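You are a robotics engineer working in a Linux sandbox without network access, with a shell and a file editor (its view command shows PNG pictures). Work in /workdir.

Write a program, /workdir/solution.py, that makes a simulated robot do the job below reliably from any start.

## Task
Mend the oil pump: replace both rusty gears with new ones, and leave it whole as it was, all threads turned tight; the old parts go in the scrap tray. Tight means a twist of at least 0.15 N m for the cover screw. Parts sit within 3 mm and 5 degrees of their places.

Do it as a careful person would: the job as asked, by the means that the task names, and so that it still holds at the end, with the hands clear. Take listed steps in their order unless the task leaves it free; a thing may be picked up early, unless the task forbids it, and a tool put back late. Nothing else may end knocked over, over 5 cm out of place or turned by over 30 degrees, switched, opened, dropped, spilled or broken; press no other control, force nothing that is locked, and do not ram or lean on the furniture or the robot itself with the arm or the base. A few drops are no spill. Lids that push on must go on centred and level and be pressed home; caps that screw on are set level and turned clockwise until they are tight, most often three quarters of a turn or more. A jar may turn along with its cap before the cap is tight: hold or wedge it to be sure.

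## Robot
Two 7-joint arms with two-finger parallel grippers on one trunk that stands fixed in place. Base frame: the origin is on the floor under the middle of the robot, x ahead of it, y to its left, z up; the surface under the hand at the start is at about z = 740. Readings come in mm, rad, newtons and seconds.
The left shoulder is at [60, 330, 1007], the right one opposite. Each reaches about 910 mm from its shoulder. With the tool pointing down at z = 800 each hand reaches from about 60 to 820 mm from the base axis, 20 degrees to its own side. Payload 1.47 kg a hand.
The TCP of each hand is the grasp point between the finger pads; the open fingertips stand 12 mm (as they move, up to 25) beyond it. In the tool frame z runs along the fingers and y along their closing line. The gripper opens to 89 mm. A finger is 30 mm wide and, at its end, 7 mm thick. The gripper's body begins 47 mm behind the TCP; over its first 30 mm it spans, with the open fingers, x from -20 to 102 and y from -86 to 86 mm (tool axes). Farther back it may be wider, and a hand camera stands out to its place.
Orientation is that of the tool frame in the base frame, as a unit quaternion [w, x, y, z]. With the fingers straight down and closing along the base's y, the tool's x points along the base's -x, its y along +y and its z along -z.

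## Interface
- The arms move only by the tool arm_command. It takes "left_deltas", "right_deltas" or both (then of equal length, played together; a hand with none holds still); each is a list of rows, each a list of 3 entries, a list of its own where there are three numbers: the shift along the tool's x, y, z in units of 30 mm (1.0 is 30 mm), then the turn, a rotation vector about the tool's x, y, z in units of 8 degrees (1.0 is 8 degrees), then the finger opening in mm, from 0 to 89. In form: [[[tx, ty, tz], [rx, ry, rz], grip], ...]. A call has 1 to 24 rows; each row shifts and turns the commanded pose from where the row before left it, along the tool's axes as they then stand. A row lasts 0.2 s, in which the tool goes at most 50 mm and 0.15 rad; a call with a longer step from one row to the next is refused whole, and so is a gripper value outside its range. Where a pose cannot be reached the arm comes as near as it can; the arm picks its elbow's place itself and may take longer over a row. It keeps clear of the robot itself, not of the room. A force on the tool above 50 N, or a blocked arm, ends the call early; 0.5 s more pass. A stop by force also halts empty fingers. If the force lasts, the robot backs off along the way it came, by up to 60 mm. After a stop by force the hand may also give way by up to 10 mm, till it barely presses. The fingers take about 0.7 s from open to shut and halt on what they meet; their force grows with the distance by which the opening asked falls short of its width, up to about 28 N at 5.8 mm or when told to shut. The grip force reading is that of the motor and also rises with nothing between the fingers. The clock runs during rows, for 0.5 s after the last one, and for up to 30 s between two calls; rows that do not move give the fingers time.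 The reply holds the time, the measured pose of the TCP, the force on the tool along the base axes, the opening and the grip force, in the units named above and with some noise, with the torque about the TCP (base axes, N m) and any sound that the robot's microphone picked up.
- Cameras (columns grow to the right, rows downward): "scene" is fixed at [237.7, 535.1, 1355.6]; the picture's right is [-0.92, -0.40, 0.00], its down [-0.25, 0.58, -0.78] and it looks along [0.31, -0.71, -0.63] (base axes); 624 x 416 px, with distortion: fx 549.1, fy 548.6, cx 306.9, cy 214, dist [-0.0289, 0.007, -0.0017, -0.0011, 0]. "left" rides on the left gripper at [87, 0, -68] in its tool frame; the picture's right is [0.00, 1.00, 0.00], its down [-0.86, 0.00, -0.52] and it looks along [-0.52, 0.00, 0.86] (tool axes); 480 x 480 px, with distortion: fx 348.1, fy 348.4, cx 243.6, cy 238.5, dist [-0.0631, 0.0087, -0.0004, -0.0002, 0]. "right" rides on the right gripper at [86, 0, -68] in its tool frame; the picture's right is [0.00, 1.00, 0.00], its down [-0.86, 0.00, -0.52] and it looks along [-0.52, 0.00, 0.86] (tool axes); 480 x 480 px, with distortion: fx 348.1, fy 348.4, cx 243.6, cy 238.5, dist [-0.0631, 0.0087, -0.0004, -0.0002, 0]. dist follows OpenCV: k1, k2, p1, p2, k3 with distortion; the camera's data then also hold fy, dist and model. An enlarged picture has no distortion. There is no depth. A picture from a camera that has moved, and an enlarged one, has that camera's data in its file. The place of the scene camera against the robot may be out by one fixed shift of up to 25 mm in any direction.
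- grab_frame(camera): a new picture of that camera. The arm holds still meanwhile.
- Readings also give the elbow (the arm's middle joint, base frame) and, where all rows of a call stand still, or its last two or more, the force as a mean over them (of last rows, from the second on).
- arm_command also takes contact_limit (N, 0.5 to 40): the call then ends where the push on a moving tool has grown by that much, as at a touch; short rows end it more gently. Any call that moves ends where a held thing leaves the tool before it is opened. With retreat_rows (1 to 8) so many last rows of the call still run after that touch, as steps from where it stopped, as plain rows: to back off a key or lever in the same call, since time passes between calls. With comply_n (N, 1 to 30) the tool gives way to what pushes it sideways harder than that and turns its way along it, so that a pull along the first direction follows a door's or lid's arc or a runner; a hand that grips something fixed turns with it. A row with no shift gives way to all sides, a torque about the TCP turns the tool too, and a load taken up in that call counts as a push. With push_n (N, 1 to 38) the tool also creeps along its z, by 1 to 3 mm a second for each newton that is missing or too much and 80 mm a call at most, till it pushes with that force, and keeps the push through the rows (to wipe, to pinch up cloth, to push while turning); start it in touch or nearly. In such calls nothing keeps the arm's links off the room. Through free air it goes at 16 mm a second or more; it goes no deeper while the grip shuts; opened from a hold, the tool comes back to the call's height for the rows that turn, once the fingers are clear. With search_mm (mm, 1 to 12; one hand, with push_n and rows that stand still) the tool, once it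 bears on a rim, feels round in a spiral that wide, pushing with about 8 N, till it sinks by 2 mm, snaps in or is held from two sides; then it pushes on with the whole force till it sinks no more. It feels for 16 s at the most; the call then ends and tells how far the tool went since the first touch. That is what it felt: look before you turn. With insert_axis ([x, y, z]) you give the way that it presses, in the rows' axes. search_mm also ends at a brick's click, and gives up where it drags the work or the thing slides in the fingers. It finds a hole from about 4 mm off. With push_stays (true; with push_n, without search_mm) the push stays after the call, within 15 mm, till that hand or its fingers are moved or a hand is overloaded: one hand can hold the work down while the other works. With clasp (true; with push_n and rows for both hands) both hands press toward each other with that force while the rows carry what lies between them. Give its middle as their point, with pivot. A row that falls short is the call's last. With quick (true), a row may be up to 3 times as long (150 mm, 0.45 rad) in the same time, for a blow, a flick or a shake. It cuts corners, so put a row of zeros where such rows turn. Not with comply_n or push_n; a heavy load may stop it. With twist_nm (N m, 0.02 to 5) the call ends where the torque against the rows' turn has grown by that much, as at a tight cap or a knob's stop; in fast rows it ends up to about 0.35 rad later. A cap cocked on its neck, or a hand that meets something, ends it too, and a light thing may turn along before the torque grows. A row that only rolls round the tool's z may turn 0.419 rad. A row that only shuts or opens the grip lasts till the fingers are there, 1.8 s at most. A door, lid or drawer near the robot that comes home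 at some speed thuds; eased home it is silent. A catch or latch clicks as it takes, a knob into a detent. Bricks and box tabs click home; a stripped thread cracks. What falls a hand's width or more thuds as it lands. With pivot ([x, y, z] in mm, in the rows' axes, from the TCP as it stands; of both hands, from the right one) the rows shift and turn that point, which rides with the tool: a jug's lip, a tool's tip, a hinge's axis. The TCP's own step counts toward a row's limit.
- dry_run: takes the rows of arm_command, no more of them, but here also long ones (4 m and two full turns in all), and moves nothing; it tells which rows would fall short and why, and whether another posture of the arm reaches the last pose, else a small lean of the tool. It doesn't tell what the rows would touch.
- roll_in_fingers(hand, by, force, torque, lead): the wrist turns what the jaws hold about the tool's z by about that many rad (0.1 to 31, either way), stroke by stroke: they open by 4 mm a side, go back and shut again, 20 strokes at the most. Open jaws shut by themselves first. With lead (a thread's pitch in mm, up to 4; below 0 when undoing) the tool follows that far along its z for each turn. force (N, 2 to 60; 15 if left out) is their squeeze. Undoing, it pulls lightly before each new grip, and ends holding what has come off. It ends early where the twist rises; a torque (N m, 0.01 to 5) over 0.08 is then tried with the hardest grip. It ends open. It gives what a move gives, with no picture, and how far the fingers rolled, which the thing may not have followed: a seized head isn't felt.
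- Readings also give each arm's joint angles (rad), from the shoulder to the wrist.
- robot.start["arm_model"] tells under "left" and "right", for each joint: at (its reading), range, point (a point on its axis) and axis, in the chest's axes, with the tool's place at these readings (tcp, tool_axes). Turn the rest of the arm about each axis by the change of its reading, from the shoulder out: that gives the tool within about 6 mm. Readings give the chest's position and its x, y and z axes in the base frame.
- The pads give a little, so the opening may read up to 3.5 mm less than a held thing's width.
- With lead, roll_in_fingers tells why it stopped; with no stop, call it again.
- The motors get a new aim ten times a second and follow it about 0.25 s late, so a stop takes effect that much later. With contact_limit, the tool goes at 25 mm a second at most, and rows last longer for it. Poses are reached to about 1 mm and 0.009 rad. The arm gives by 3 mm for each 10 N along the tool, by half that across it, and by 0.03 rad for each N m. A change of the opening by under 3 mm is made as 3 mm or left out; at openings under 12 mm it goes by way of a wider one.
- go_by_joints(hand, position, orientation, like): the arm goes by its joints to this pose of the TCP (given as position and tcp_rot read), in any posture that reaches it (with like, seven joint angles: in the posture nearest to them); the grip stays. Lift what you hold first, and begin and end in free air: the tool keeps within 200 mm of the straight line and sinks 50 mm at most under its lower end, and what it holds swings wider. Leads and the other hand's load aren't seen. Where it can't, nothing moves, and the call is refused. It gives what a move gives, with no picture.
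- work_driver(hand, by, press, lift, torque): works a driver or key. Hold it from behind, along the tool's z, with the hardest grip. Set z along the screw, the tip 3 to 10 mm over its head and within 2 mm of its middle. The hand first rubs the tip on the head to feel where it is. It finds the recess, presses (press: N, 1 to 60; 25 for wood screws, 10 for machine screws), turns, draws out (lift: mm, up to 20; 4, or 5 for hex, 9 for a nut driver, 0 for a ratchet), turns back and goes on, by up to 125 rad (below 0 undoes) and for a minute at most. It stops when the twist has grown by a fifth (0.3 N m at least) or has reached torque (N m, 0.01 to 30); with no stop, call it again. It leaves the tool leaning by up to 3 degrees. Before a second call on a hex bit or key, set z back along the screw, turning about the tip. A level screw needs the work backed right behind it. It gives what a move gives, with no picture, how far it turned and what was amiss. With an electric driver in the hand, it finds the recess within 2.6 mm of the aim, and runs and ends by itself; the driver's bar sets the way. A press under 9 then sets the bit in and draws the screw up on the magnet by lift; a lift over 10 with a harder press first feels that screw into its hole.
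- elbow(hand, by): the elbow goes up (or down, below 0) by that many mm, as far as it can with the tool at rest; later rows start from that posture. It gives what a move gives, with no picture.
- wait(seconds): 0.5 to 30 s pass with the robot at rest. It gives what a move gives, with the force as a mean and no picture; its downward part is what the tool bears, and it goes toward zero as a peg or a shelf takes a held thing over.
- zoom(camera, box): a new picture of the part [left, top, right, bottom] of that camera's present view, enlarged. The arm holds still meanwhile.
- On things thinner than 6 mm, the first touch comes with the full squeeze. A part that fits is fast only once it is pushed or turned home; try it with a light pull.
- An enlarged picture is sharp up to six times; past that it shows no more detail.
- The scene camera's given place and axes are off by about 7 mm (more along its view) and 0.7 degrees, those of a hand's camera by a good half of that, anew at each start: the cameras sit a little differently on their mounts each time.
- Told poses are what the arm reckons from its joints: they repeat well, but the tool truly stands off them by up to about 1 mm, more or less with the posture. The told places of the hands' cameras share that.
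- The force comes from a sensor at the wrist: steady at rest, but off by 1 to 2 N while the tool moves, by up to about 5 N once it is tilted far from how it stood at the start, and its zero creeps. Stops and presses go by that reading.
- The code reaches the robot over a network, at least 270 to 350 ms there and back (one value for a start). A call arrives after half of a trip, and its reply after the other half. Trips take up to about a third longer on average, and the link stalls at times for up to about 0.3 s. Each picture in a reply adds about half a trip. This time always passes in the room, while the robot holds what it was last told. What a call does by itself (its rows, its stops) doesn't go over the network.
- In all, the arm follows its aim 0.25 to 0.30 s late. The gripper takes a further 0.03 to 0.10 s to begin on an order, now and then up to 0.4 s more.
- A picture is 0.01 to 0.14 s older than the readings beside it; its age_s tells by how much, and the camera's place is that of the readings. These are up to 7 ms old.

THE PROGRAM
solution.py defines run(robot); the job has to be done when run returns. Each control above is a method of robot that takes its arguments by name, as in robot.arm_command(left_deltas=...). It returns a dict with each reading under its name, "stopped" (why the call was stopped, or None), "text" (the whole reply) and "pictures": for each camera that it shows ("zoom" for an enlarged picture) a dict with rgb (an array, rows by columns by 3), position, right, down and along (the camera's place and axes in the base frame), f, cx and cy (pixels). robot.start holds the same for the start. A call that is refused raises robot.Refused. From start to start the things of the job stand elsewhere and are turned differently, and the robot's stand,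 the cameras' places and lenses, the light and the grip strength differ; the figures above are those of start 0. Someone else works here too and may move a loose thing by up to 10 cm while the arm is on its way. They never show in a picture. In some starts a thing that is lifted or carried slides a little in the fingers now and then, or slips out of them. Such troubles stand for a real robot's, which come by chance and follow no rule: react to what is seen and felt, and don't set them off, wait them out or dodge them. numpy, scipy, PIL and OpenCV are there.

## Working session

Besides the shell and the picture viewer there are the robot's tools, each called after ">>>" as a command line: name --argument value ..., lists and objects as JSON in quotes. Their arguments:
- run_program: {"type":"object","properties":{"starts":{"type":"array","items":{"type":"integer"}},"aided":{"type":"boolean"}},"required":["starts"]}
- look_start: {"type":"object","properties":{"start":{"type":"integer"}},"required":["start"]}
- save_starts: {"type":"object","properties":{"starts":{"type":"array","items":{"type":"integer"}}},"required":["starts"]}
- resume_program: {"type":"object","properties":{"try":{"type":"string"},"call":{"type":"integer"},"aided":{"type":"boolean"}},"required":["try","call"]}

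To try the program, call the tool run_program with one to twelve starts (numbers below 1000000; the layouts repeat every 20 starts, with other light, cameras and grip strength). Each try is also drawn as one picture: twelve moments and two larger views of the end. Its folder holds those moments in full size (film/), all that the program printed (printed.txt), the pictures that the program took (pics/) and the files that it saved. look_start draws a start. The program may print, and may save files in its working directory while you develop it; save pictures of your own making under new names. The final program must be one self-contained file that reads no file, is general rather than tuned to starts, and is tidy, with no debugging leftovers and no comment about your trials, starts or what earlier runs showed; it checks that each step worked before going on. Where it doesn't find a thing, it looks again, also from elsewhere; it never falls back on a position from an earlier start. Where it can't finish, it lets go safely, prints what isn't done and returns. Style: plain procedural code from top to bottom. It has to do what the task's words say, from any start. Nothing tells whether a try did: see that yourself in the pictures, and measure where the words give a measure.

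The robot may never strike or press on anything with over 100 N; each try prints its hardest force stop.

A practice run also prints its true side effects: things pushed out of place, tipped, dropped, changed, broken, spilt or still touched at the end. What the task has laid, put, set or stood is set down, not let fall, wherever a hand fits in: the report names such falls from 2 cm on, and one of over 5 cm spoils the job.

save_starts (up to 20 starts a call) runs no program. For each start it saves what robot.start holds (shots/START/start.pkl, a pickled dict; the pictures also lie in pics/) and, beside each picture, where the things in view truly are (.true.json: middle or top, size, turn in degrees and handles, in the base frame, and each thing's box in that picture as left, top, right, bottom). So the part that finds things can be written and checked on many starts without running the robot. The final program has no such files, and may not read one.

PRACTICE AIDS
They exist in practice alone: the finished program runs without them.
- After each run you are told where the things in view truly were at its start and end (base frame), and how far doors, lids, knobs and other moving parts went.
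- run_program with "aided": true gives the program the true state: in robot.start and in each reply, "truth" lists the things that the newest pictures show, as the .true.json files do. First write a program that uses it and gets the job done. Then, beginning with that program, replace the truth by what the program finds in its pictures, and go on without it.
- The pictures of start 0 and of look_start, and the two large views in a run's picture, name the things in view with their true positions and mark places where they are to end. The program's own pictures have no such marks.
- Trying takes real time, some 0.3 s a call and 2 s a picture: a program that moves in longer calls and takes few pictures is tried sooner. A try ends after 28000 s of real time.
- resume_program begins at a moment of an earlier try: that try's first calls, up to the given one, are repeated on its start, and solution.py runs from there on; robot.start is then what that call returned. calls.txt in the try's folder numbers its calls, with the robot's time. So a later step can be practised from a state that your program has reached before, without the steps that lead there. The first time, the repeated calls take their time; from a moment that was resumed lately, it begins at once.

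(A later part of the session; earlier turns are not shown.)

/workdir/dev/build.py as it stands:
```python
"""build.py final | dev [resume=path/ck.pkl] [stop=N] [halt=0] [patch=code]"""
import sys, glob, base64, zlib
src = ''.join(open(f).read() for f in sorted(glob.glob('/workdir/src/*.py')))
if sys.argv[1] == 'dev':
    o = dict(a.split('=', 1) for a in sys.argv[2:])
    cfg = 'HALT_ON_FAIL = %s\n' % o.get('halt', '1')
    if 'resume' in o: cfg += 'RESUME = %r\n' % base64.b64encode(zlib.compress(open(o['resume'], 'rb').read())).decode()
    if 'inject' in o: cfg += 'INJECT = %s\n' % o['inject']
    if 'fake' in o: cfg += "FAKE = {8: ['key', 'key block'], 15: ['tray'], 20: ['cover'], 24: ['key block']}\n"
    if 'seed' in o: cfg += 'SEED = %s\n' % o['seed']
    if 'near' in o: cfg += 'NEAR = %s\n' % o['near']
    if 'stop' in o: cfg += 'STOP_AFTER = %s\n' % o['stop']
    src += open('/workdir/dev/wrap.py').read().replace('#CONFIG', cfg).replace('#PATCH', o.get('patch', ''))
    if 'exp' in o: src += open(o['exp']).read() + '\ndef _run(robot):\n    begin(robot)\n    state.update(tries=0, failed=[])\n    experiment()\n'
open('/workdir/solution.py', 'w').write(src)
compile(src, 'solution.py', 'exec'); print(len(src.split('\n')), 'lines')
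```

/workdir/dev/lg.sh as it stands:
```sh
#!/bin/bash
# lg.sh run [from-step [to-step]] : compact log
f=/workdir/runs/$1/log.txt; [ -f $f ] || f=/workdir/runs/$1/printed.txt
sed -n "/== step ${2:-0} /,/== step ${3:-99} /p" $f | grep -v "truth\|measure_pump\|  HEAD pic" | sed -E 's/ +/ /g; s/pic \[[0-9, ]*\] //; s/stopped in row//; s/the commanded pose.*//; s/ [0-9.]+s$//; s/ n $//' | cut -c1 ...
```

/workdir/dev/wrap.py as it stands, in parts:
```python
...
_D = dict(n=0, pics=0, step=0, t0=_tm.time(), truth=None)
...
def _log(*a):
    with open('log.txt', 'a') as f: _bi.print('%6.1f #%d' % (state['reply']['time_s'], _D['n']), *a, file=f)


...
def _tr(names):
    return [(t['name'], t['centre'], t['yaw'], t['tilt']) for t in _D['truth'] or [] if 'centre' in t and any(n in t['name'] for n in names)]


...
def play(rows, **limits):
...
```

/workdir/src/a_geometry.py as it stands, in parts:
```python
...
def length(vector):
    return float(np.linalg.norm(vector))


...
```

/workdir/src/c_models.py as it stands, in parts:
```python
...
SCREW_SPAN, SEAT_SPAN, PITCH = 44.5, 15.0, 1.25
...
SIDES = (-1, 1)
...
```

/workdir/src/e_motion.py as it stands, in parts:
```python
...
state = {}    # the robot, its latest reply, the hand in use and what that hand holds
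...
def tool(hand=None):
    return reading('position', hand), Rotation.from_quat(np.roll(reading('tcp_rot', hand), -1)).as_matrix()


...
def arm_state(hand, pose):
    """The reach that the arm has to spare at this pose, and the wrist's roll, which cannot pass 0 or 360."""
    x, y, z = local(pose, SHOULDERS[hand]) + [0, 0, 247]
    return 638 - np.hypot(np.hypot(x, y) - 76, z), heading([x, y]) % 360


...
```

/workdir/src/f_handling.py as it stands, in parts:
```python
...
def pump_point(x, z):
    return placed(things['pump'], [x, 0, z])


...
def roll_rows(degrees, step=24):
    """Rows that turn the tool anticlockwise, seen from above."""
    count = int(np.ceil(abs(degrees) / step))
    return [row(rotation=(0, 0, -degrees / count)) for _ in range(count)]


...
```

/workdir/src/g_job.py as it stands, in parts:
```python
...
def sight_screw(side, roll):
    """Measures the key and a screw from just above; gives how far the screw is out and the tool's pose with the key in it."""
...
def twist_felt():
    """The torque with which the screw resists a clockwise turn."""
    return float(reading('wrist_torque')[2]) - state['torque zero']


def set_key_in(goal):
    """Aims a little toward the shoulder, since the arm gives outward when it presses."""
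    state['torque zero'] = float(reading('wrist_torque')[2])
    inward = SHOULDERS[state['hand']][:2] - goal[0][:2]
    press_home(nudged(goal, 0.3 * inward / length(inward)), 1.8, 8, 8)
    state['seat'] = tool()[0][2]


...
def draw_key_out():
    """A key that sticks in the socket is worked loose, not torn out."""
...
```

```bash
cd /workdir && W=190 bash dev/lg.sh 040_start109 19 19 | head -30; W=190 bash dev/lg.sh 040_start118 18 18 | head -60
```

```text
 643.7 #298 == step 19 fit_lid ('plate',) real 1398
 648.0 #301 measure_loose plate PLATE share 0.33 [483.5, 39.5, 740.0] yaw -92.1 tilt 0.0 n
 648.0 #301 measure_loose plate False
Setback: the plate is no longer where it was.
 686.7 #327 match_resting plate PLATE share 0.83 [482.5, 9.1, 739.1] yaw 89.5 tilt 0.0 n
 686.7 #327 note_place plate [482.5, 9.1, 740.0] yaw -90.5 tilt 0.0 fitted False
 690.5 #330 measure_loose plate PLATE share 0.77 [482.6, 9.7, 739.2] yaw -90.5 tilt 0.0 n
 697.8 #333 take plate by left opening 70 w 54.0 lean 0 hold [-0.2 0. 23.1]
 701.8 #336 measure_hold PLATE share 0.75 [600.7, 29.5, 825.4] yaw -90.4 tilt 0.1 n [0.51, -0.03, 0.08, -0.09, 0.28, 0.17]
 707.4 #338 press_home plate calls 2 off [ 0.1 -0.2 0.3] tip [ 0.1 -0.3 0.3] lean 0.1 F [-0.6 0.2 -0.6]
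 711.5 #342 put_in plate PLATE share 0.73 [600.6, 30.2, 795.9] yaw -89.8 tilt 0.3 n
 711.5 #342 == step 20 fit_lid ('cover',) real 1518
 715.5 #345 measure_loose cover COVER share 0.69 [677.4, 211.9, 739.3] yaw -60.4 tilt 0.0 n
 722.8 #348 take cover by left opening 70 w 54.0 lean 0 hold [-0.2 -0. 25.9]
 727.3 #351 measure_hold COVER share 0.73 [602.1, 30.1, 831.8] yaw -90.0 tilt 0.9 n [0.07, -0.11, 0.6, -0.48, -0.39, 0.15]
 733.0 #353 press_home cover calls 2 off [-0.1 -0. -0.6] tip [-0.1 0. -0.6] lean 0.7 F [-0.5 0. -1.9]
 737.1 #357 put_in cover COVER share 0.75 [600.7, 29.6, 801.4] yaw -90.1 tilt 0.5 n
 737.1 #357 == step 21 take_key () real 1576
 742.2 #360 measure_loose key KEY share 0.82 [419.2, -148.3, 745.5] yaw -118.1 tilt 0.0 n
 749.4 #363 take key by left opening 40 w 15.7 lean 0 hold [ 0.6 0. 69.6]
 749.4 #363 == step 22 tighten_screw (-1,) real 1595
 758.3 #368 measure_hold KEY share 0.67 [601.3, 73.2, 855.1] yaw 94.1 tilt 0.4 n [0.07, 0.07, -0.07, -0.37, 0.05, 0.32]
 758.3 #368 sight_screw rise 6.5 roll 327 hold [ 0.8 0.4 69.5]
 765.0 #370 press_home key calls 2 off [0.3 0.3 0.8] tip [0.3 0.6 0.8] lean 0.0 F [-0.2 0.1 0. ]
 775.1 #372 next_bite False [600.8 74.2 902.7] F [-3.2 2.6 9.7] T 0.00
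 780.1 #377 measure_hold KEY share 0.68 [600.0, 74.2, 850.6] yaw 94.6 tilt 0.2 n [-0.08, -0.06, 5.29, 0.29, -0.03, 0.0]
 780.1 #377 sight_screw rise 5.7 roll 330 hold [ 0.6 0.1 74.8]
 786.5 #379 press_home key calls 2 off [0.4 0.3 1.1] tip [0.1 0.1 1.1] lean 0.0 F [-0.6 0.3 0.7]
 796.6 #381 next_bite True [601.4 74.3 902.1] F [-0.9 0.5 2. ] T 0.01
 806.8 #383 next_bite True [601.1 74.3 901.2] F [-0.6 0.3 2.1] T 0.01
 622.2 #283 == step 18 fit_gear ('new gear 2',) real 1395
 625.9 #286 measure_loose new gear 2 GEAR share 0.13 [401.3, -66.2, 764.6] yaw 92.3 tilt 0.5 n
 625.9 #286 measure_loose new gear 2 False
Setback: the new gear 2 is no longer where it was.
 634.6 #292 measure_loose tray TRAY share 0.66 [487.2, 69.4, 740.2] yaw -75.7 tilt 0.0 n
 653.6 #304 match_resting gear GEAR share 0.78 [395.8, -11.8, 761.3] yaw 21.0 tilt 44.3 n [(1, 0.33), (44, 0.78), (90, 0.32), (134, 0.65), (179, 0.33), (91, 0.24)]
 653.6 #304 note_place new gear 2 [395.8, -11.8, 761.2] yaw 21.0 tilt 44.3 fitted False
 659.2 #307 measure_loose new gear 2 GEAR share 0.86 [395.6, -11.9, 761.4] yaw 21.1 tilt 44.4 n
 666.6 #310 take new gear 2 by right opening 56 w 35.7 lean 0 hold [ 1.5 -0. 15.7]
 671.0 #313 measure_hold GEAR share 0.87 [429.7, -111.3, 794.8] yaw 29.5 tilt 0.1 n [-0.09, 0.02, -0.3, -0.33, 0.27, -0.01]
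 676.1 #316 rest_on at [ 424. -101. 774.] dz -0.1 lean 44
 686.4 #322 match_resting gear GEAR share 0.83 [430.3, -112.6, 764.9] yaw 101.7 tilt 0.1 n [(0, 0.83), (44, 0.37), (89, 0.3), (126, 0.33), (180, 0.73), (90, 0.27)]
 686.4 #322 note_place new gear 2 [430.3, -112.6, 764.5] yaw 101.7 tilt 0.1 fitted False
 691.2 #325 measure_loose new gear 2 GEAR share 0.85 [430.4, -112.5, 764.4] yaw 101.6 tilt 0.2 n
 697.8 #328 take new gear 2 by right opening 28 w 12.0 lean 0 hold [ 0.5 -0. 35.5]
 699.6 #329 STOP  4 (right hand): the held thing left the tool; 
Setback: the new gear 2 has left the fingers.
 718.5 #341 match_resting gear GEAR share 0.68 [414.1, -164.6, 757.2] yaw -80.6 tilt 90.1 n [(1, 0.22), (44, 0.32), (90, 0.68), (125, 0.31), (178, 0.22), (90, 0.51)]
 718.5 #341 match_resting gear GEAR share 0.25 [513.7, -68.9, 759.0] yaw -2.7 tilt 122.3 n [(2, 0.24), (44, 0.21), (91, 0.25), (122, 0.25), (179, 0.24), (91, 0.23)]
 718.5 #341 match_resting gear GEAR share 0.68 [414.1, -164.6, 757.2] yaw -80.7 tilt 90.1 n [(1, 0.23), (43, 0.34), (90, 0.68), (122, 0.32), (179, 0.33), (90, 0.5)]
 718.5 #341 match_resting gear GEAR share 0.25 [503.2, -75.2, 764.9] yaw 108.7 tilt 0.7 n [(1, 0.25), (44, 0.21), (89, 0.22), (125, 0.21), (177, 0.23), (90, 0.2)]
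 718.5 #341 note_place new gear 2 [414.1, -164.6, 757.2] yaw -80.6 tilt 90.1 fitted False
 740.9 #347 measure_loose new gear 2 GEAR share 0.81 [414.6, -164.9, 756.6] yaw -80.4 tilt 90.0 n
 748.2 #350 take new gear 2 by left opening 56 w 35.7 lean 0 hold [ 2.2 0. 17.8]
 761.5 #355 measure_hold GEAR share 0.81 [444.4, -83.1, 792.1] yaw 119.4 tilt 43.6 n [0.62, -0.13, -0.69, -0.29, 0.46, 0.19]
 767.2 #358 rest_on at [431. -91. 771.] dz -0.3 lean 46
 778.9 #365 match_resting gear GEAR share 0.78 [444.5, -84.0, 761.2] yaw 119.3 tilt 43.9 n [(2, 0.37), (44, 0.78), (91, 0.26), (134, 0.62), (179, 0.35), (90, 0.24)]
 778.9 #365 note_place new gear 2 [444.5, -84.0, 761.2] yaw 119.3 tilt 43.9 fitted False
 783.9 #368 measure_loose new gear 2 GEAR share 0.78 [444.3, -83.9, 761.0] yaw 119.4 tilt 44.3 n
 791.3 #371 take new gear 2 by left opening 56 w 35.7 lean 8 hold [ 1.5 0. 16.5]
 795.4 #374 measure_hold GEAR share 0.92 [444.0, -83.8, 790.7] yaw 90.0 tilt 44.2 n [0.11, 0.03, 0.38, 0.29, 0.01, 0.16]
 800.6 #377 rest_on at [440. -84. 778.] dz -0.4 lean 8
 810.9 #383 match_resting gear GEAR share 0.78 [444.9, -83.5, 761.2] yaw 89.3 tilt 44.0 n [(0, 0.26), (44, 0.78), (90, 0.27), (134, 0.63), (178, 0.31), (90, 0.28)]
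 810.9 #383 note_place new gear 2 [444.9, -83.5, 761.2] yaw 89.3 tilt 44.0 fitted False
 823.6 #388 measure_loose new gear 2 GEAR share 0.81 [445.1, -83.6, 760.6] yaw 89.3 tilt 44.4 n
 831.4 #391 take new gear 2 by left opening 56 w 35.7 lean 24 hold [-1.2 -0. 15.7]
 836.0 #394 measure_hold GEAR share 0.85 [443.8, -82.9, 794.5] yaw 90.5 tilt 0.2 n [-0.15, -0.08, 0.32, 0.06, 0.17, 0.01]
 841.3 #397 rest_on at [438. -84. 779.] dz -0.1 lean 20
 849.9 #403 match_resting gear GEAR share 0.83 [443.8, -84.1, 764.5] yaw 90.0 tilt 0.3 n [(0, 0.83), (44, 0.26), (91, 0.24), (124, 0.27), (178, 0.65), (90, 0.25)]
 849.9 #403 note_place new gear 2 [443.8, -84.1, 764.5] yaw 90.0 tilt 0.3 fitted False
 855.4 #406 measure_loose new gear 2 GEAR share 0.76 [443.8, -84.1, 764.1] yaw 90.0 tilt 0.3 n
 861.9 #409 take new gear 2 by left opening 28 w 12.0 lean 0 hold [ 0.4 0. 36.4]
 866.3 #412 measure_hold GEAR share 0.81 [550.2, -84.4, 828.8] yaw 108.0 tilt 0.2 n [-0.15, -0.03, 0.1, 0.07, -0.05, -0.02]
 873.1 #414 press_home new gear 2 calls 2 off [ 0.5 -0.2 -0.7] tip [ 0.7 -0.1 -0.7] lean 0.3 F [-0.3 1.3 0.2]
 877.4 #418 put_in new gear 2 GEAR_SEATED share 0.90 [550.2, -85.5, 788.0] yaw 108.5 tilt 0.3 n
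 877.4 #418 == step 19 fit_lid ('plate',) real 1863
 888.6 #422 measure_loose plate PLATE share 0.78 [375.6, 167.7, 739.0] yaw -30.5 tilt 0.0 n
 895.9 #425 take plate by right opening 70 w 54.0 lean 0 hold [ 0.1 0. 23. ]
 902.1 #429 measure_hold PLATE share 0.78 [550.0, -67.8, 828.2] yaw -90.0 tilt 0.8 n [1.27, 0.06, -0.69, 0.09, 1.12, 0.08]
 907.8 #431 press_home plate calls 2 off [ 0.3 0.2 -0.2] tip [ 0.4 0.4 -0.2] lean 0.3 F [-0.4 -0.4 -2. ]
 911.9 #435 put_in plate PLATE share 0.76 [550.8, -70.2, 795.7] yaw -91.0 tilt 0.7 n
 911.9 #435 == step 20 fit_lid ('cover',) real 1923
 917.3 #438 measure_loose cover COVER share 0.75 [613.2, 84.4, 739.5] yaw -0.7 tilt 0.0 n
 924.8 #441 take cover by right opening 70 w 54.0 lean 0 hold [ 0.5 -0. 26.6]
 930.4 #444 measure_hold COVER share 0.77 [550.0, -69.5, 831.1] yaw -90.3 tilt 0.7 n [-0.71, -0.08, 0.71, -0.46, -0.14, -0.03]
 935.9 #446 press_home cover calls 2 off [ 0.1 0.3 -0.2] tip [ 0.1 0.3 -0.2] lean 0.4 F [-0.1 -0.3 -1.7]
 940.0 #450 put_in cover COVER share 0.82 [550.3, -69.6, 801.7] yaw -90.6 tilt 0.7 n
 940.0 #450 == step 21 take_key () real 1983
 946.6 #454 measure_loose key KEY share 0.94 [367.4, -281.2, 745.7] yaw -79.0 tilt 0.0 n
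 956.0 #459 take key by right opening 40 w 15.6 lean 0 hold [ 0.2 0. 69.6]
```

```bash
cd /workdir
cat > dev/x11.py <<'E'

_stow_key = stow_key
def stow_key():
    if _D['step'] == 24 and not _D.get('probed'):
        _D['probed'] = True
        for side in SIDES:
            rise, goal = sight_screw(side, 300)
            near = lambda: min(_tr(['cover screw']), key=lambda t: length(np.array(t[1]) - pump_point(side * SCREW_SPAN, 66)), default=None)
            _log('   PROBE before', near())
            set_key_in(goal)
            trace = []
            for _ in range(22):
                play(roll_rows(-3)); t = twist_felt(); trace.append((round(float(arm_state(state['hand'], tool())[1])), round(t, 2)))
                if t > 0.24: break
            _log('   PROBE', trace)
            draw_key_out()
            sight_screw(side, 300)
            _log('   PROBE after', near())
    _stow_key()
E
python3 - <<'E'
import re
s=open('dev/build.py').read()
s=s.replace("    if 'exp' in o:","    if 'extra' in o: src += open(o['extra']).read()\n    if 'exp' in o:")
open('dev/build.py','w').write(s)
E
python3 dev/build.py dev extra=dev/x11.py
```

```text
1959 lines
```

>>> run_program --starts '[120,121,122,123,124,125,126,127]' --aided true

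```text
start 120: the program ran to its end; ended at 1081 s after 483 calls; force stops 0; side effects: none; picture: runs/041_start120/film.png
truly, at the start (base frame, mm): new gear middle [491.0, 53.0, 757.0], turned 1.0 degrees; new gear middle [620.0, -143.0, 757.0], turned -28.0 degrees; wear plate middle [500.0, -70.0, 799.0], turned -90.0 degrees; pump cover middle [500.0, -70.0, 817.0], turned -90.0 degrees; cover screw middle [500.0, -26.0, 806.0], turned -90.0 degrees; cover screw middle [500.0, -114.0, 806.0], turned -90.0 degrees; scrap tray top [500.0, 144.0, 744.0], turned -95.0 degrees; hex key middle [363.0, -157.0, 788.0], turned -116.0 degrees; key block middle [363.0, -156.0, 760.0], turned -116.0 degrees; gear block middle [490.0, -245.0, 755.0], turned -90.0 degrees; scrap tray middle [500.0, 144.0, 755.0], turned -95.0 degrees; copper bearing shell middle [478.0, 340.0, 760.0], turned 180.0 degrees; silver bearing shell middle [522.0, 340.0, 760.0], turned 180.0 degrees; rod flange nut middle [390.0, 360.0, 746.0], turned -73.0 degrees; shell board middle [500.0, 375.0, 751.0], turned -180.0 degrees; short wrist pin middle [500.0, 415.0, 757.0], turned -90.0 degrees
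truly, at the end (base frame, mm): new gear middle [500.0, -85.0, 788.0], turned 144.0 degrees; new gear middle [500.0, -55.0, 788.0], turned -127.0 degrees; wear plate middle [500.0, -69.0, 799.0], turned -90.0 degrees; pump cover middle [500.0, -69.0, 817.0], turned -91.0 degrees; cover screw middle [500.0, -26.0, 806.0], turned 18.0 degrees; cover screw middle [500.0, -114.0, 806.0], turned 120.0 degrees; rusty gear middle [485.0, 170.0, 768.0], turned -55.0 degrees; rusty gear middle [516.0, 118.0, 768.0], turned -42.0 degrees; scrap tray top [500.0, 144.0, 744.0], turned -95.0 degrees; hex key middle [362.0, -159.0, 788.0], turned -116.0 degrees; copper bearing shell middle [478.0, 340.0, 760.0], turned 180.0 degrees; shell board middle [500.0, 375.0, 751.0], turned -180.0 degrees; silver bearing shell middle [522.0, 340.0, 760.0], turned 180.0 degrees; key block middle [361.0, -159.0, 760.0], turned -116.0 degrees; gear block middle [490.0, -245.0, 755.0], turned -90.0 degrees
The pump is mended.

start 121: the program ran to its end; ended at 1019 s after 463 calls; force stops 0; side effects: none; picture: runs/041_start121/film.png
truly, at the start (base frame, mm): new gear middle [516.0, 70.0, 764.0], turned -173.0 degrees; new gear middle [698.0, -70.0, 764.0], turned 180.0 degrees; wear plate middle [600.0, 80.0, 799.0], turned -90.0 degrees; pump cover middle [600.0, 80.0, 817.0], turned -90.0 degrees; cover screw middle [600.0, 124.0, 806.0], turned -90.0 degrees; cover screw middle [600.0, 36.0, 806.0], turned -90.0 degrees; scrap tray top [589.0, 287.0, 744.0], turned -75.0 degrees; hex key middle [452.0, -98.0, 788.0], turned -96.0 degrees; scrap tray middle [589.0, 287.0, 755.0], turned -75.0 degrees; copper bearing shell middle [578.0, 490.0, 760.0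], turned 180.0 degrees; rod flange nut middle [490.0, 510.0, 746.0], turned -73.0 degrees; silver bearing shell middle [622.0, 490.0, 760.0], turned 180.0 degrees; key block middle [452.0, -98.0, 760.0], turned -96.0 degrees; rod flange nut middle [490.0, 570.0, 746.0], turned -90.0 degrees; shell board middle [600.0, 525.0, 751.0], turned -180.0 degrees; short wrist pin middle [600.0, 565.0, 757.0], turned -90.0 degrees
truly, at the end (base frame, mm): new gear middle [600.0, 95.0, 788.0], turned 89.0 degrees; wear plate middle [600.0, 80.0, 799.0], turned -89.0 degrees; pump cover middle [600.0, 79.0, 817.0], turned -90.0 degrees; cover screw middle [600.0, 124.0, 806.0], turned 5.0 degrees; cover screw middle [600.0, 36.0, 806.0], turned -2.0 degrees; rusty gear middle [600.0, 315.0, 768.0], turned -60.0 degrees; rusty gear middle [579.0, 259.0, 768.0], turned -71.0 degrees; scrap tray top [589.0, 287.0, 744.0], turned -75.0 degrees; rod flange nut middle [490.0, 510.0, 746.0], turned -73.0 degrees; hex key middle [452.0, -97.0, 788.0], turned -96.0 degrees; copper bearing shell middle [578.0, 490.0, 760.0], turned 180.0 degrees
Setback: the new gear 1 is no longer where it was.
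The pump is mended.

start 122: the program ran to its end; ended at 998 s after 411 calls; force stops 0; side effects: none; picture: runs/041_start122/film.png
truly, at the start (base frame, mm): new gear middle [746.0, -279.0, 764.0], turned 138.0 degrees; new gear middle [562.0, -150.0, 757.0], turned 10.0 degrees; wear plate middle [650.0, -20.0, 799.0], turned -90.0 degrees; pump cover middle [650.0, -20.0, 817.0], turned -90.0 degrees; cover screw middle [650.0, 24.0, 806.0], turned -90.0 degrees; cover screw middle [650.0, -64.0, 806.0], turned -90.0 degrees; scrap tray top [587.0, 148.0, 744.0], turned -46.0 degrees; hex key middle [533.0, -267.0, 788.0], turned -119.0 degrees; scrap tray middle [587.0, 148.0, 755.0], turned -46.0 degrees; key block middle [533.0, -267.0, 760.0], turned -119.0 degrees; gear block middle [536.0, -65.0, 755.0], turned -82.0 degrees; rod flange nut middle [540.0, 410.0, 746.0], turned -73.0 degrees; copper bearing shell middle [628.0, 390.0, 760.0], turned 180.0 degrees; silver bearing shell middle [672.0, 390.0, 760.0], turned 180.0 degrees
truly, at the end (base frame, mm): wear plate middle [650.0, -20.0, 799.0], turned -90.0 degrees; pump cover middle [651.0, -20.0, 817.0], turned -90.0 degrees; cover screw middle [650.0, 24.0, 806.0], turned 67.0 degrees; cover screw middle [650.0, -64.0, 806.0], turned 139.0 degrees; rusty gear middle [592.0, 118.0, 768.0], turned -89.0 degrees; rusty gear middle [583.0, 178.0, 768.0], turned -71.0 degrees; scrap tray top [587.0, 148.0, 744.0], turned -46.0 degrees; hex key middle [533.0, -268.0, 788.0], turned -119.0 degrees; rod flange nut middle [540.0, 410.0, 746.0], turned -73.0 degrees; key block middle [533.0, -268.0, 760.0], turned -119.0 degrees; rod flange nut middle [540.0, 470.0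, 746.0], turned -90.0 degrees
The pump is mended.

start 123: the program ran to its end; ended at 979 s after 416 calls; force stops 0; side effects: none; picture: runs/041_start123/film.png
truly, at the start (base frame, mm): new gear middle [651.0, -213.0, 764.0], turned 143.0 degrees; new gear middle [506.0, -11.0, 764.0], turned 34.0 degrees; wear plate middle [600.0, 30.0, 799.0], turned -90.0 degrees; pump cover middle [600.0, 30.0, 817.0], turned -90.0 degrees; cover screw middle [600.0, 74.0, 806.0], turned -90.0 degrees; cover screw middle [600.0, -14.0, 806.0], turned -90.0 degrees; scrap tray top [527.0, 223.0, 744.0], turned -75.0 degrees; hex key middle [439.0, -176.0, 788.0], turned -86.0 degrees; key block middle [439.0, -176.0, 760.0], turned -86.0 degrees; gear block middle [674.0, -121.0, 755.0], turned -74.0 degrees; scrap tray middle [527.0, 223.0, 755.0], turned -75.0 degrees
truly, at the end (base frame, mm): wear plate middle [600.0, 30.0, 799.0], turned -90.0 degrees; pump cover middle [600.0, 30.0, 817.0], turned -90.0 degrees; cover screw middle [600.0, 74.0, 806.0], turned 5.0 degrees; cover screw middle [600.0, -14.0, 806.0], turned 70.0 degrees; rusty gear middle [517.0, 194.0, 768.0], turned -90.0 degrees; rusty gear middle [538.0, 252.0, 768.0], turned -72.0 degrees; scrap tray top [527.0, 223.0, 744.0], turned -75.0 degrees; hex key middle [440.0, -173.0, 788.0], turned -85.0 degrees; key block middle [439.0, -173.0, 760.0], turned -86.0 degrees
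Setback: the plate is no longer where it was.
The pump is mended.

start 124: the program ran to its end; ended at 923 s after 403 calls; force stops 0; side effects: none; picture: runs/041_start124/film.png
truly, at the start (base frame, mm): new gear middle [453.0, 45.0, 764.0], turned -66.0 degrees; new gear middle [526.0, -76.0, 757.0], turned -91.0 degrees; wear plate middle [550.0, 80.0, 799.0], turned -90.0 degrees; pump cover middle [550.0, 80.0, 817.0], turned -90.0 degrees; cover screw middle [550.0, 124.0, 806.0], turned -90.0 degrees; cover screw middle [550.0, 36.0, 806.0], turned -90.0 degrees; scrap tray top [467.0, 259.0, 744.0], turned -119.0 degrees; hex key middle [409.0, -63.0, 788.0], turned -102.0 degrees; key block middle [409.0, -63.0, 760.0], turned -102.0 degrees; gear block middle [609.0, -91.0, 755.0], turned -89.0 degrees; scrap tray middle [467.0, 259.0, 755.0], turned -119.0 degrees; copper bearing shell middle [528.0, 490.0, 760.0], turned 180.0 degrees
truly, at the end (base frame, mm): wear plate middle [550.0, 80.0, 799.0], turned -90.0 degrees; pump cover middle [550.0, 80.0, 817.0], turned -90.0 degrees; cover screw middle [550.0, 124.0, 806.0], turned 59.0 degrees; cover screw middle [550.0, 36.0, 806.0], turned 127.0 degrees; rusty gear middle [464.0, 288.0, 768.0], turned -59.0 degrees; rusty gear middle [471.0, 229.0, 768.0], turned -72.0 degrees; rod flange nut middle [440.0, 510.0, 746.0], turned -73.0 degrees; scrap tray middle [467.0, 259.0, 755.0], turned -119.0 degrees; rod flange nut middle [440.0, 570.0, 746.0], turned -90.0 degrees; shell board middle [550.0, 525.0, 751.0], turned -180.0 degrees; hex key middle [409.0, -63.0, 788.0], turned -102.0 degrees
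The pump is mended.

start 125: the program ran to its end; ended at 1127 s after 507 calls; force stops 0; side effects: none; picture: runs/041_start125/film.png
truly, at the start (base frame, mm): new gear middle [649.0, -112.0, 758.0], turned 168.0 degrees; new gear middle [542.0, -20.0, 758.0], turned 27.0 degrees; wear plate middle [650.0, -20.0, 799.0], turned -90.0 degrees; pump cover middle [650.0, -20.0, 817.0], turned -90.0 degrees; cover screw middle [650.0, 24.0, 806.0], turned -90.0 degrees; cover screw middle [650.0, -64.0, 806.0], turned -90.0 degrees; scrap tray top [584.0, 143.0, 744.0], turned -125.0 degrees; hex key middle [565.0, -202.0, 788.0], turned -103.0 degrees; scrap tray middle [584.0, 143.0, 755.0], turned -125.0 degrees; key block middle [565.0, -202.0, 760.0], turned -103.0 degrees; rod flange nut middle [540.0, 410.0, 746.0], turned -73.0 degrees; gear block middle [684.0, -200.0, 755.0], turned -71.0 degrees; copper bearing shell middle [628.0, 390.0, 760.0], turned 180.0 degrees; silver bearing shell middle [672.0, 390.0, 760.0], turned 180.0 degrees; rod flange nut middle [540.0, 470.0, 746.0], turned -90.0 degrees; shell board middle [650.0, 425.0, 751.0], turned -180.0 degrees
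truly, at the end (base frame, mm): wear plate middle [650.0, -20.0, 799.0], turned -91.0 degrees; pump cover middle [650.0, -19.0, 817.0], turned -90.0 degrees; cover screw middle [650.0, 24.0, 806.0], turned 58.0 degrees; cover screw middle [650.0, -64.0, 806.0], turned -173.0 degrees; rusty gear middle [585.0, 112.0, 768.0], turned -89.0 degrees; rusty gear middle [583.0, 173.0, 768.0], turned -43.0 degrees; scrap tray top [584.0, 143.0, 744.0], turned -125.0 degrees; rod flange nut middle [540.0, 410.0, 746.0], turned -73.0 degrees; rod flange nut middle [540.0, 470.0, 746.0], turned -90.0 degrees; hex key middle [565.0, -201.0, 788.0], turned -103.0 degrees
The pump is mended.

start 126: the program ran to its end; ended at 787 s after 372 calls; force stops 0; side effects: none; picture: runs/041_start126/film.png
truly, at the start (base frame, mm): new gear middle [732.0, -345.0, 764.0], turned -171.0 degrees; new gear middle [532.0, -41.0, 758.0], turned 31.0 degrees; wear plate middle [650.0, -70.0, 799.0], turned -90.0 degrees; pump cover middle [650.0, -70.0, 817.0], turned -90.0 degrees; cover screw middle [650.0, -26.0, 806.0], turned -90.0 degrees; cover screw middle [650.0, -114.0, 806.0], turned -90.0 degrees; scrap tray top [665.0, 124.0, 744.0], turned -88.0 degrees; hex key middle [541.0, -185.0, 788.0], turned -90.0 degrees; key block middle [541.0, -185.0, 760.0], turned -90.0 degrees; scrap tray middle [665.0, 124.0, 755.0], turned -88.0 degrees; gear block middle [640.0, -245.0, 755.0], turned -90.0 degrees; rod flange nut middle [540.0, 360.0, 746.0], turned -73.0 degrees; copper bearing shell middle [628.0, 340.0, 760.0], turned 180.0 degrees; silver bearing shell middle [672.0, 340.0, 760.0], turned 180.0 degrees
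truly, at the end (base frame, mm): new gear middle [650.0, -55.0, 788.0], turned 126.0 degrees; new gear middle [650.0, -85.0, 788.0], turned -72.0 degrees; wear plate middle [651.0, -70.0, 799.0], turned -89.0 degrees; pump cover middle [531.0, 126.0, 755.0], turned -30.0 degrees; cover screw middle [493.0, 148.0, 760.0], turned 91.0 degrees; cover screw middle [570.0, 103.0, 760.0], turned 148.0 degrees; rusty gear middle [682.0, 150.0, 768.0], turned -75.0 degrees; rusty gear middle [647.0, 101.0, 768.0], turned -27.0 degrees; scrap tray top [665.0, 124.0, 744.0], turned -88.0 degrees; scrap tray middle [665.0, 124.0, 755.0], turned -88.0 degrees; hex key middle [541.0, -183.0, 788.0], turned -89.0 degrees; key block middle [541.0, -184.0, 760.0], turned -90.0 degrees; copper bearing shell middle [628.0, 340.0, 760.0], turned 180.0 degrees; silver bearing shell middle [672.0, 340.0, 760.0], turned 180.0 degrees; rod flange nut middle [540.0, 360.0, 746.0], turned -73.0 degrees; shell board middle [650.0, 375.0, 751.0], turned -180.0 degrees
Setback: the right hand did not get to its goal (it fell short).
Setback: the right hand did not get to its goal (it fell short).
Setback: the right hand did not get to its goal (it fell short).
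Setback: the right hand did not get to its goal (it fell short).
Setback: the right hand did not get to its goal (it fell short).
Setback: the right hand did not get to its goal (it fell short).
Setback: the right hand did not get to its goal (it fell short).
Setback: the right hand did not get to its goal (it fell short).
Setback: the right hand did not get to its goal (it fell short).
HALT

start 127: the program ran to its end; ended at 990 s after 419 calls; force stops 0; side effects: none; picture: runs/041_start127/film.png
truly, at the start (base frame, mm): new gear middle [634.0, -312.0, 757.0], turned 85.0 degrees; new gear middle [683.0, -144.0, 764.0], turned -164.0 degrees; wear plate middle [600.0, -20.0, 799.0], turned -90.0 degrees; pump cover middle [600.0, -20.0, 817.0], turned -90.0 degrees; cover screw middle [600.0, 24.0, 806.0], turned -90.0 degrees; cover screw middle [600.0, -64.0, 806.0], turned -90.0 degrees; scrap tray top [500.0, 162.0, 744.0], turned -55.0 degrees; hex key middle [437.0, -229.0, 788.0], turned -86.0 degrees; scrap tray middle [500.0, 162.0, 755.0], turned -55.0 degrees; key block middle [437.0, -229.0, 760.0], turned -86.0 degrees; gear block middle [576.0, -225.0, 755.0], turned -115.0 degrees; rod flange nut middle [490.0, 410.0, 746.0], turned -73.0 degrees; copper bearing shell middle [578.0, 390.0, 760.0], turned 180.0 degrees; silver bearing shell middle [622.0, 390.0, 760.0], turned 180.0 degrees; rod flange nut middle [490.0, 470.0, 746.0], turned -90.0 degrees; shell board middle [600.0, 425.0, 751.0], turned -180.0 degrees
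truly, at the end (base frame, mm): new gear middle [600.0, -35.0, 788.0], turned -143.0 degrees; wear plate middle [600.0, -20.0, 799.0], turned -90.0 degrees; pump cover middle [600.0, -20.0, 817.0], turned -90.0 degrees; cover screw middle [600.0, 24.0, 806.0], turned 7.0 degrees; cover screw middle [600.0, -64.0, 806.0], turned 70.0 degrees; rusty gear middle [471.0, 172.0, 768.0], turned -60.0 degrees; rusty gear middle [529.0, 152.0, 768.0], turned -12.0 degrees; scrap tray top [500.0, 162.0, 744.0], turned -55.0 degrees; hex key middle [436.0, -228.0, 788.0], turned -86.0 degrees; key block middle [436.0, -228.0, 760.0], turned -85.0 degrees; rod flange nut middle [490.0, 410.0, 746.0], turned -73.0 degrees; copper bearing shell middle [578.0, 390.0, 760.0], turned 180.0 degrees
The pump is mended.
```

```bash
cd /workdir; grep -h PROBE runs/041_start12{0,1,2,3}/log.txt | cut -c1-260; W=190 bash dev/lg.sh 041_start126 19 | head -30; tail -42 runs/041_start126/moves.txt | cut -c1-330
```

```text
1025.0 #450    PROBE before ('cover screw', [500.0, -26.0, 806.0], 20.0, 0)
1035.6 #455    PROBE [(312, 0.01), (309, 0.12), (307, 0.39)]
1041.6 #461    PROBE after ('cover screw', [500.0, -26.0, 806.0], 18.0, 0)
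1046.1 #465    PROBE before ('cover screw', [500.0, -114.0, 806.0], 121.0, 0)
1056.2 #470    PROBE [(303, 0.01), (300, 0.04), (298, 0.41)]
1062.1 #476    PROBE after ('cover screw', [500.0, -114.0, 806.0], 120.0, 0)
 961.5 #428    PROBE before ('cover screw', [600.0, 124.0, 806.0], 7.0, 0)
 971.0 #433    PROBE [(295, 0.0), (292, 0.12), (289, 0.42)]
 976.5 #439    PROBE after ('cover screw', [600.0, 124.0, 806.0], 5.0, 0)
 980.6 #443    PROBE before ('cover screw', [600.0, 36.0, 806.0], 0.0, 0)
 990.4 #448    PROBE [(295, 0.01), (293, 0.21), (290, 0.39)]
 996.0 #454    PROBE after ('cover screw', [600.0, 36.0, 806.0], -2.0, 0)
 939.8 #378    PROBE before ('cover screw', [650.0, 24.0, 806.0], 67.0, 0)
 950.6 #383    PROBE [(305, 0.0), (302, 0.0), (300, 0.25)]
 956.6 #389    PROBE after ('cover screw', [650.0, 24.0, 806.0], 67.0, 0)
 961.3 #393    PROBE before ('cover screw', [650.0, -64.0, 806.0], 140.0, 0)
 972.5 #398    PROBE [(323, -0.01), (320, 0.02), (318, 0.4)]
 979.2 #404    PROBE after ('cover screw', [650.0, -64.0, 806.0], 139.0, 0)
 916.2 #381    PROBE before ('cover screw', [600.0, 74.0, 806.0], 8.0, 0)
 927.4 #387    PROBE [(302, -0.01), (299, -0.01), (297, 0.2), (294, 0.42)]
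 933.5 #393    PROBE after ('cover screw', [600.0, 74.0, 806.0], 5.0, 0)
 938.1 #397    PROBE before ('cover screw', [600.0, -14.0, 806.0], 72.0, 0)
 948.4 #402    PROBE [(312, 0.01), (309, 0.04), (306, 0.34)]
 954.7 #408    PROBE after ('cover screw', [600.0, -14.0, 806.0], 70.0, 0)
 721.0 #332 == step 19 fit_lid ('plate',) real 1287
 735.4 #338 measure_loose plate PLATE share 0.79 [503.4, -307.8, 739.5] yaw -120.4 tilt 0.0 n
 742.7 #341 take plate by right opening 70 w 54.0 lean 0 hold [ 0.6 0. 23.2]
 749.7 #346 measure_hold PLATE share 0.83 [650.8, -72.6, 827.6] yaw -89.6 tilt 0.6 n [0.5, 0.09, -0.78, -0.03, 0.96, -0.14]
 755.4 #348 press_home plate calls 2 off [0.5 0.4 0.5] tip [0.5 0.1 0.5] lean 1.1 F [ 0.2 0.1 -0.4]
 759.6 #352 put_in plate PLATE share 0.76 [651.3, -70.1, 795.9] yaw -89.3 tilt 0.4 n
 759.6 #352 == step 20 fit_lid ('cover',) real 1347
Setback: the right hand did not get to its goal (it fell short).
Setback: the right hand did not get to its goal (it fell short).
Setback: the right hand did not get to its goal (it fell short).
Setback: the right hand did not get to its goal (it fell short).
Setback: the right hand did not get to its goal (it fell short).
Setback: the right hand did not get to its goal (it fell short).
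Setback: the right hand did not get to its goal (it fell short).
Setback: the right hand did not get to its goal (it fell short).
Setback: the right hand did not get to its goal (it fell short).
HALT
 787.2 #372 END real 1383
 711.9 #327 right arm_ rows 1  p [650.3, -86.7, 861.8] roll 259.6 lean 0.4 F [0.5, 0.4, -1.8] T [-0.07, 0.11, 0.02] w 11.9 gf 28 j [171, -49, -132, 78, -37, 69, -60] bend 61 |  | 
 716.6 #328 right arm_ rows 19 {'contact_limit': 8} p [650.8, -86.2, 823.4] roll 259.6 lean 0.7 F [0.4, 0.1, -0.5] T [-0.05, 0.12, 0.02] w 11.9 gf 28 j [169, -54, -130, 80, -43, 66, -57] bend 56 | stopped in row 19 (right hand): the force on the tool changed by as much as was asked; the commanded pose now  | 
 718.1 #329 right arm_ rows 1  p [650.8, -86.2, 823.5] roll 259.5 lean 0.7 F [0.6, 0.3, -0.5] T [-0.06, 0.11, 0.02] w 28.1 gf 0 j [169, -54, -130, 80, -43, 66, -57] bend 56 |  | 
 719.7 #330 right arm_ rows 3  p [650.8, -86.9, 868.3] roll 259.6 lean 0.7 F [0.5, 0.4, -0.5] T [-0.08, 0.11, 0.01] w 28.1 gf 0 j [168, -51, -127, 78, -41, 71, -58] bend 61 |  | 
 721.0 #331 right wait rows 0 {'seconds': 0.5} p [650.7, -86.6, 868.5] roll 259.6 lean 0.7 F [0.6, 0.4, -0.5] T [-0.07, 0.13, 0.01] w 28.1 gf 0 j [168, -51, -127, 78, -41, 71, -58] bend 61 |  | 
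 722.9 #333 right elbo rows 0 {'hand': 'right', 'by': 250} p [650.7, -86.7, 868.0] roll 259.6 lean 0.6 F [0.6, 0.4, -0.5] T [-0.06, 0.12, 0.02] w 28.1 gf 0 j [175, -45, -140, 79, -30, 67, -63] bend 61 |  | right hand out of reach, approached as far as the arm can: row 1
 729.4 #334 right arm_ rows 24  p [534.8, -260.9, 876.9] roll 99.4 lean 0.1 F [0.4, 0.4, -0.4] T [-0.06, 0.1, 0.02] w 69.5 gf 0 j [147, -11, -137, 122, -10, 50, 88] bend 49 |  | 
 733.0 #335 right arm_ rows 10  p [504.2, -308.9, 793.4] roll 57.6 lean 0.1 F [0.4, 0.3, -0.6] T [-0.05, 0.09, 0.02] w 69.5 gf 0 j [146, -15, -144, 134, -16, 35, 134] bend 33 |  | 
 734.1 #336 right elbo rows 0 {'hand': 'right', 'by': 250} p [504.2, -308.8, 793.3] roll 57.6 lean 0.1 F [0.5, 0.3, -0.5] T [-0.05, 0.11, 0.02] w 69.5 gf 0 j [146, -15, -144, 134, -16, 35, 134] bend 33 |  | right hand out of reach, approached as far as the arm can: row 1
 735.4 #337 right wait rows 0 {'seconds': 0.5} p [504.2, -308.8, 793.3] roll 57.6 lean 0.1 F [0.3, 0.4, -0.4] T [-0.05, 0.08, 0.02] w 69.5 gf 0 j [146, -15, -144, 134, -16, 35, 134] bend 33 |  | 
 738.4 #339 right arm_ rows 7 {'contact_limit': 4} p [504.0, -307.4, 763.0] roll 56.4 lean 0.0 F [0.6, 0.4, -0.6] T [-0.05, 0.12, 0.02] w 69.5 gf 0 j [146, -21, -144, 133, -24, 31, 141] bend 29 |  | 
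 740.4 #340 right arm_ rows 1  p [503.9, -307.5, 763.2] roll 56.5 lean 0.1 F [0.8, 0.4, -0.4] T [0.03, 0.06, 0.02] w 54.0 gf 28 j [146, -21, -144, 133, -24, 31, 141] bend 28 |  | 
 742.7 #341 right arm_ rows 1 {'contact_limit': 10} p [503.7, -307.4, 798.8] roll 56.4 lean 0.1 F [0.6, 0.2, -2.6] T [-0.03, 0.1, 0.02] w 54.0 gf 28 j [141, -15, -139, 133, -17, 36, 136] bend 34 |  | 
 743.8 #342 right elbo rows 0 {'hand': 'right', 'by': 250} p [503.4, -307.1, 799.3] roll 56.3 lean 0.1 F [0.5, 0.2, -2.5] T [-0.04, 0.1, 0.02] w 54.0 gf 28 j [141, -15, -139, 134, -17, 36, 136] bend 34 |  | right hand out of reach, approached as far as the arm can: row 1
 747.2 #343 right arm_ rows 12  p [650.6, -71.0, 850.4] roll 66.4 lean 0.7 F [0.5, 0.5, -2.4] T [-0.07, 0.1, 0.02] w 54.0 gf 28 j [171, -52, -129, 77, -41, 69, 134] bend 60 |  | 
 748.5 #344 right elbo rows 0 {'hand': 'right', 'by': 250} p [651.1, -72.2, 849.9] roll 66.4 lean 0.6 F [0.3, 0.0, -2.5] T [-0.01, 0.07, 0.02] w 54.0 gf 28 j [174, -49, -136, 77, -35, 67, 132] bend 60 |  | right hand out of reach, approached as far as the arm can: row 1
 749.7 #345 right wait rows 0 {'seconds': 0.5} p [650.8, -71.6, 850.0] roll 66.3 lean 0.7 F [0.5, 0.4, -2.5] T [-0.06, 0.12, 0.02] w 54.0 gf 28 j [174, -50, -136, 77, -35, 67, 132] bend 60 |  | 
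 751.5 #347 right arm_ rows 1  p [651.0, -69.9, 847.4] roll 66.3 lean 0.9 F [0.3, 0.5, -2.6] T [-0.08, 0.08, 0.02] w 54.0 gf 28 j [174, -50, -135, 77, -35, 67, 132] bend 60 |  | 
 755.4 #348 right arm_ rows 15 {'contact_limit': 8} p [651.2, -69.7, 819.4] roll 66.7 lean 0.5 F [0.2, 0.1, -0.4] T [0.03, 0.13, 0.0] w 54.0 gf 28 j [172, -54, -132, 77, -41, 66, 134] bend 57 | stopped in row 15 (right hand): the force on the tool changed by as much as was asked; the commanded pose now  | 
 756.6 #349 right arm_ rows 1  p [650.8, -70.5, 819.6] roll 66.8 lean 0.8 F [0.6, 0.3, -0.5] T [-0.05, 0.11, 0.01] w 69.5 gf 0 j [172, -54, -131, 77, -41, 66, 134] bend 57 |  | 
 758.2 #350 right arm_ rows 3  p [650.2, -70.2, 864.6] roll 66.8 lean 0.9 F [0.6, 0.4, -0.6] T [-0.04, 0.12, 0.01] w 69.5 gf 0 j [171, -51, -129, 76, -39, 71, 133] bend 62 |  | 
 759.6 #351 right wait rows 0 {'seconds': 0.5} p [650.3, -70.3, 864.3] roll 66.8 lean 0.8 F [0.6, 0.2, -0.6] T [-0.03, 0.12, 0.01] w 69.5 gf 0 j [171, -51, -129, 76, -39, 71, 133] bend 62 |  | 
 761.4 #353 right elbo rows 0 {'hand': 'right', 'by': 250} p [650.3, -70.2, 864.6] roll 66.8 lean 0.9 F [0.6, 0.2, -0.5] T [-0.03, 0.12, 0.01] w 69.5 gf 0 j [174, -49, -135, 76, -34, 69, 131] bend 62 |  | right hand out of reach, approached as far as the arm can: row 1
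 763.5 #354 right arm_ rows 8  p [567.3, 67.2, 819.2] roll 94.5 lean 0.4 F [0.9, 0.9, -0.9] T [-0.11, 0.19, 0.02] w 69.5 gf 0 j [175, -80, -93, 75, -80, 89, 118] bend 57 |  | right hand out of reach, approached as far as the arm can: row 6 (row 6: joint 1 at its end (1 is at the shoulder); short by 12.0 mm and 0.052 rad)
 764.7 #355 right elbo rows 0 {'hand': 'right', 'by': 250} p [567.8, 66.8, 819.9] roll 94.4 lean 0.2 F [0.6, 0.2, -0.3] T [-0.03, 0.12, 0.0] w 69.5 gf 0 j [175, -80, -93, 75, -80, 90, 118] bend 57 |  | right hand out of reach, approached as far as the arm can: row 1
 766.1 #356 right arm_ rows 24  p [567.6, 66.9, 819.8] roll 101.8 lean 0.3 F [0.6, 0.1, -0.5] T [-0.02, 0.11, 0.02] w 69.5 gf 0 j [175, -80, -93, 75, -80, 90, 110] bend 57 |  | right hand out of reach, approached as far as the arm can: row 2 (row 2: joint 1 at its end (1 is at the shoulder); short by 5.0 mm and 0.14 rad)
 767.6 #357 right arm_ rows 3  p [569.1, 64.6, 807.5] roll 110.1 lean 0.3 F [0.7, 0.2, -0.5] T [-0.04, 0.13, 0.01] w 69.5 gf 0 j [175, -81, -94, 75, -81, 89, 102] bend 56 |  | 
 768.9 #358 right elbo rows 0 {'hand': 'right', 'by': 250} p [569.2, 64.3, 807.4] roll 110.0 lean 0.2 F [0.5, 0.2, -0.5] T [-0.02, 0.11, 0.01] w 69.5 gf 0 j [175, -78, -98, 76, -76, 85, 102] bend 56 |  | right hand out of reach, approached as far as the arm can: row 1
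 770.5 #359 right arm_ rows 7  p [564.9, 69.4, 815.1] roll 109.5 lean 0.3 F [0.5, 0.2, -0.5] T [-0.03, 0.11, 0.01] w 63.7 gf 0 j [175, -83, -91, 75, -83, 91, 103] bend 56 |  | right hand out of reach, approached as far as the arm can: row 3 (row 3: joint 1 at its end (1 is at the shoulder); short by 25.0 mm and 0.017 rad)
 771.7 #360 right elbo rows 0 {'hand': 'right', 'by': 250} p [564.8, 69.2, 814.9] roll 109.6 lean 0.3 F [0.6, 0.3, -0.4] T [-0.04, 0.11, 0.01] w 63.7 gf 0 j [175, -82, -92, 75, -81, 90, 103] bend 56 |  | right hand out of reach, approached as far as the arm can: row 1
 772.9 #361 right arm_ rows 24  p [563.7, 69.9, 815.0] roll 113.7 lean 0.3 F [0.6, 0.2, -0.6] T [-0.01, 0.13, 0.01] w 63.7 gf 0 j [175, -82, -92, 75, -81, 90, 99] bend 56 |  | right hand out of reach, approached as far as the arm can: row 1 (row 1: joint 1 at its end (1 is at the shoulder); short by 3.0 mm and 0.07 rad)
 774.0 #362 right arm_ rows 1  p [563.9, 70.1, 802.9] roll 113.6 lean 0.3 F [0.6, 0.1, -0.3] T [-0.01, 0.11, 0.02] w 63.7 gf 0 j [175, -83, -93, 76, -82, 89, 99] bend 55 |  | 
 775.2 #363 right elbo rows 0 {'hand': 'right', 'by': 250} p [563.9, 70.2, 803.2] roll 113.7 lean 0.3 F [0.7, 0.1, -0.5] T [-0.01, 0.13, 0.01] w 63.7 gf 0 j [175, -81, -94, 76, -80, 88, 99] bend 55 |  | right hand out of reach, approached as far as the arm can: row 1
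 776.6 #364 right arm_ rows 6  p [564.2, 70.1, 814.7] roll 113.8 lean 0.3 F [0.6, 0.1, -0.5] T [-0.02, 0.13, 0.01] w 63.7 gf 0 j [175, -80, -94, 75, -79, 89, 98] bend 56 |  | right hand out of reach, approached as far as the arm can: row 3 (row 3: joint 1 at its end (1 is at the shoulder); short by 23.0 mm and 0.017 rad)
 777.8 #365 right elbo rows 0 {'hand': 'right', 'by': 250} p [564.2, 70.1, 814.6] roll 113.6 lean 0.3 F [0.7, 0.2, -0.5] T [-0.03, 0.14, 0.01] w 63.7 gf 0 j [175, -80, -94, 75, -79, 89, 98] bend 56 |  | right hand out of reach, approached as far as the arm can: row 1
 779.2 #366 right arm_ rows 24  p [565.3, 70.1, 815.3] roll 124.5 lean 0.6 F [0.7, 0.2, -0.5] T [-0.03, 0.14, 0.01] w 63.7 gf 0 j [175, -81, -92, 75, -81, 89, 88] bend 56 |  | right hand out of reach, approached as far as the arm can: row 2 (row 2: joint 1 at its end (1 is at the shoulder); short by 2.0 mm and 0.052 rad)
 780.4 #367 right elbo rows 0 {'hand': 'right', 'by': 250} p [565.2, 70.2, 815.3] roll 124.5 lean 0.6 F [0.6, 0.1, -0.5] T [-0.02, 0.13, 0.01] w 63.7 gf 0 j [175, -81, -92, 75, -81, 89, 88] bend 56 |  | right hand out of reach, approached as far as the arm can: row 1
 782.4 #368 right arm_ rows 8  p [564.1, 70.9, 817.5] roll 123.7 lean 0.6 F [0.5, 0.2, -0.6] T [-0.03, 0.11, 0.01] w 66.2 gf 0 j [175, -83, -90, 76, -84, 92, 89] bend 56 |  | right hand out of reach, approached as far as the arm can: row 3 (row 3: joint 1 at its end (1 is at the shoulder); short by 12.0 mm and 0.07 rad)
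 783.7 #369 right elbo rows 0 {'hand': 'right', 'by': 250} p [564.1, 70.8, 817.4] roll 123.7 lean 0.6 F [0.6, 0.1, -0.6] T [-0.02, 0.12, 0.01] w 66.2 gf 0 j [175, -82, -91, 76, -82, 90, 89] bend 56 |  | right hand out of reach, approached as far as the arm can: row 1
 784.8 #370 right arm_ rows 4  p [563.8, 72.6, 817.7] roll 123.0 lean 0.8 F [0.8, 0.2, -0.8] T [-0.02, 0.14, 0.02] w 66.2 gf 0 j [176, -81, -92, 76, -82, 90, 89] bend 56 |  | right hand out of reach, approached as far as the arm can: row 1 (row 1: joint 1 at its end (1 is at the shoulder); short by 16.0 mm and 0.07 rad)
 786.0 #371 right elbo rows 0 {'hand': 'right', 'by': 250} p [563.6, 72.6, 817.6] roll 123.0 lean 0.8 F [0.6, 0.1, -0.5] T [-0.01, 0.12, 0.02] w 66.2 gf 0 j [176, -81, -92, 76, -82, 90, 89] bend 56 |  | right hand out of reach, approached as far as the arm can: row 1
 787.2 #372 right arm_ rows 4  p [562.0, 73.9, 817.7] roll 122.7 lean 1.7 F [0.7, 0.1, -0.4] T [-0.02, 0.13, 0.01] w 66.2 gf 0 j [175, -81, -92, 77, -83, 90, 90] bend 54 |  | right hand out of reach, approached as far as the arm can: row 1 (row 1: joint 1 at its end (1 is at the shoulder); short by 19.0 mm and 0.07 rad)
```

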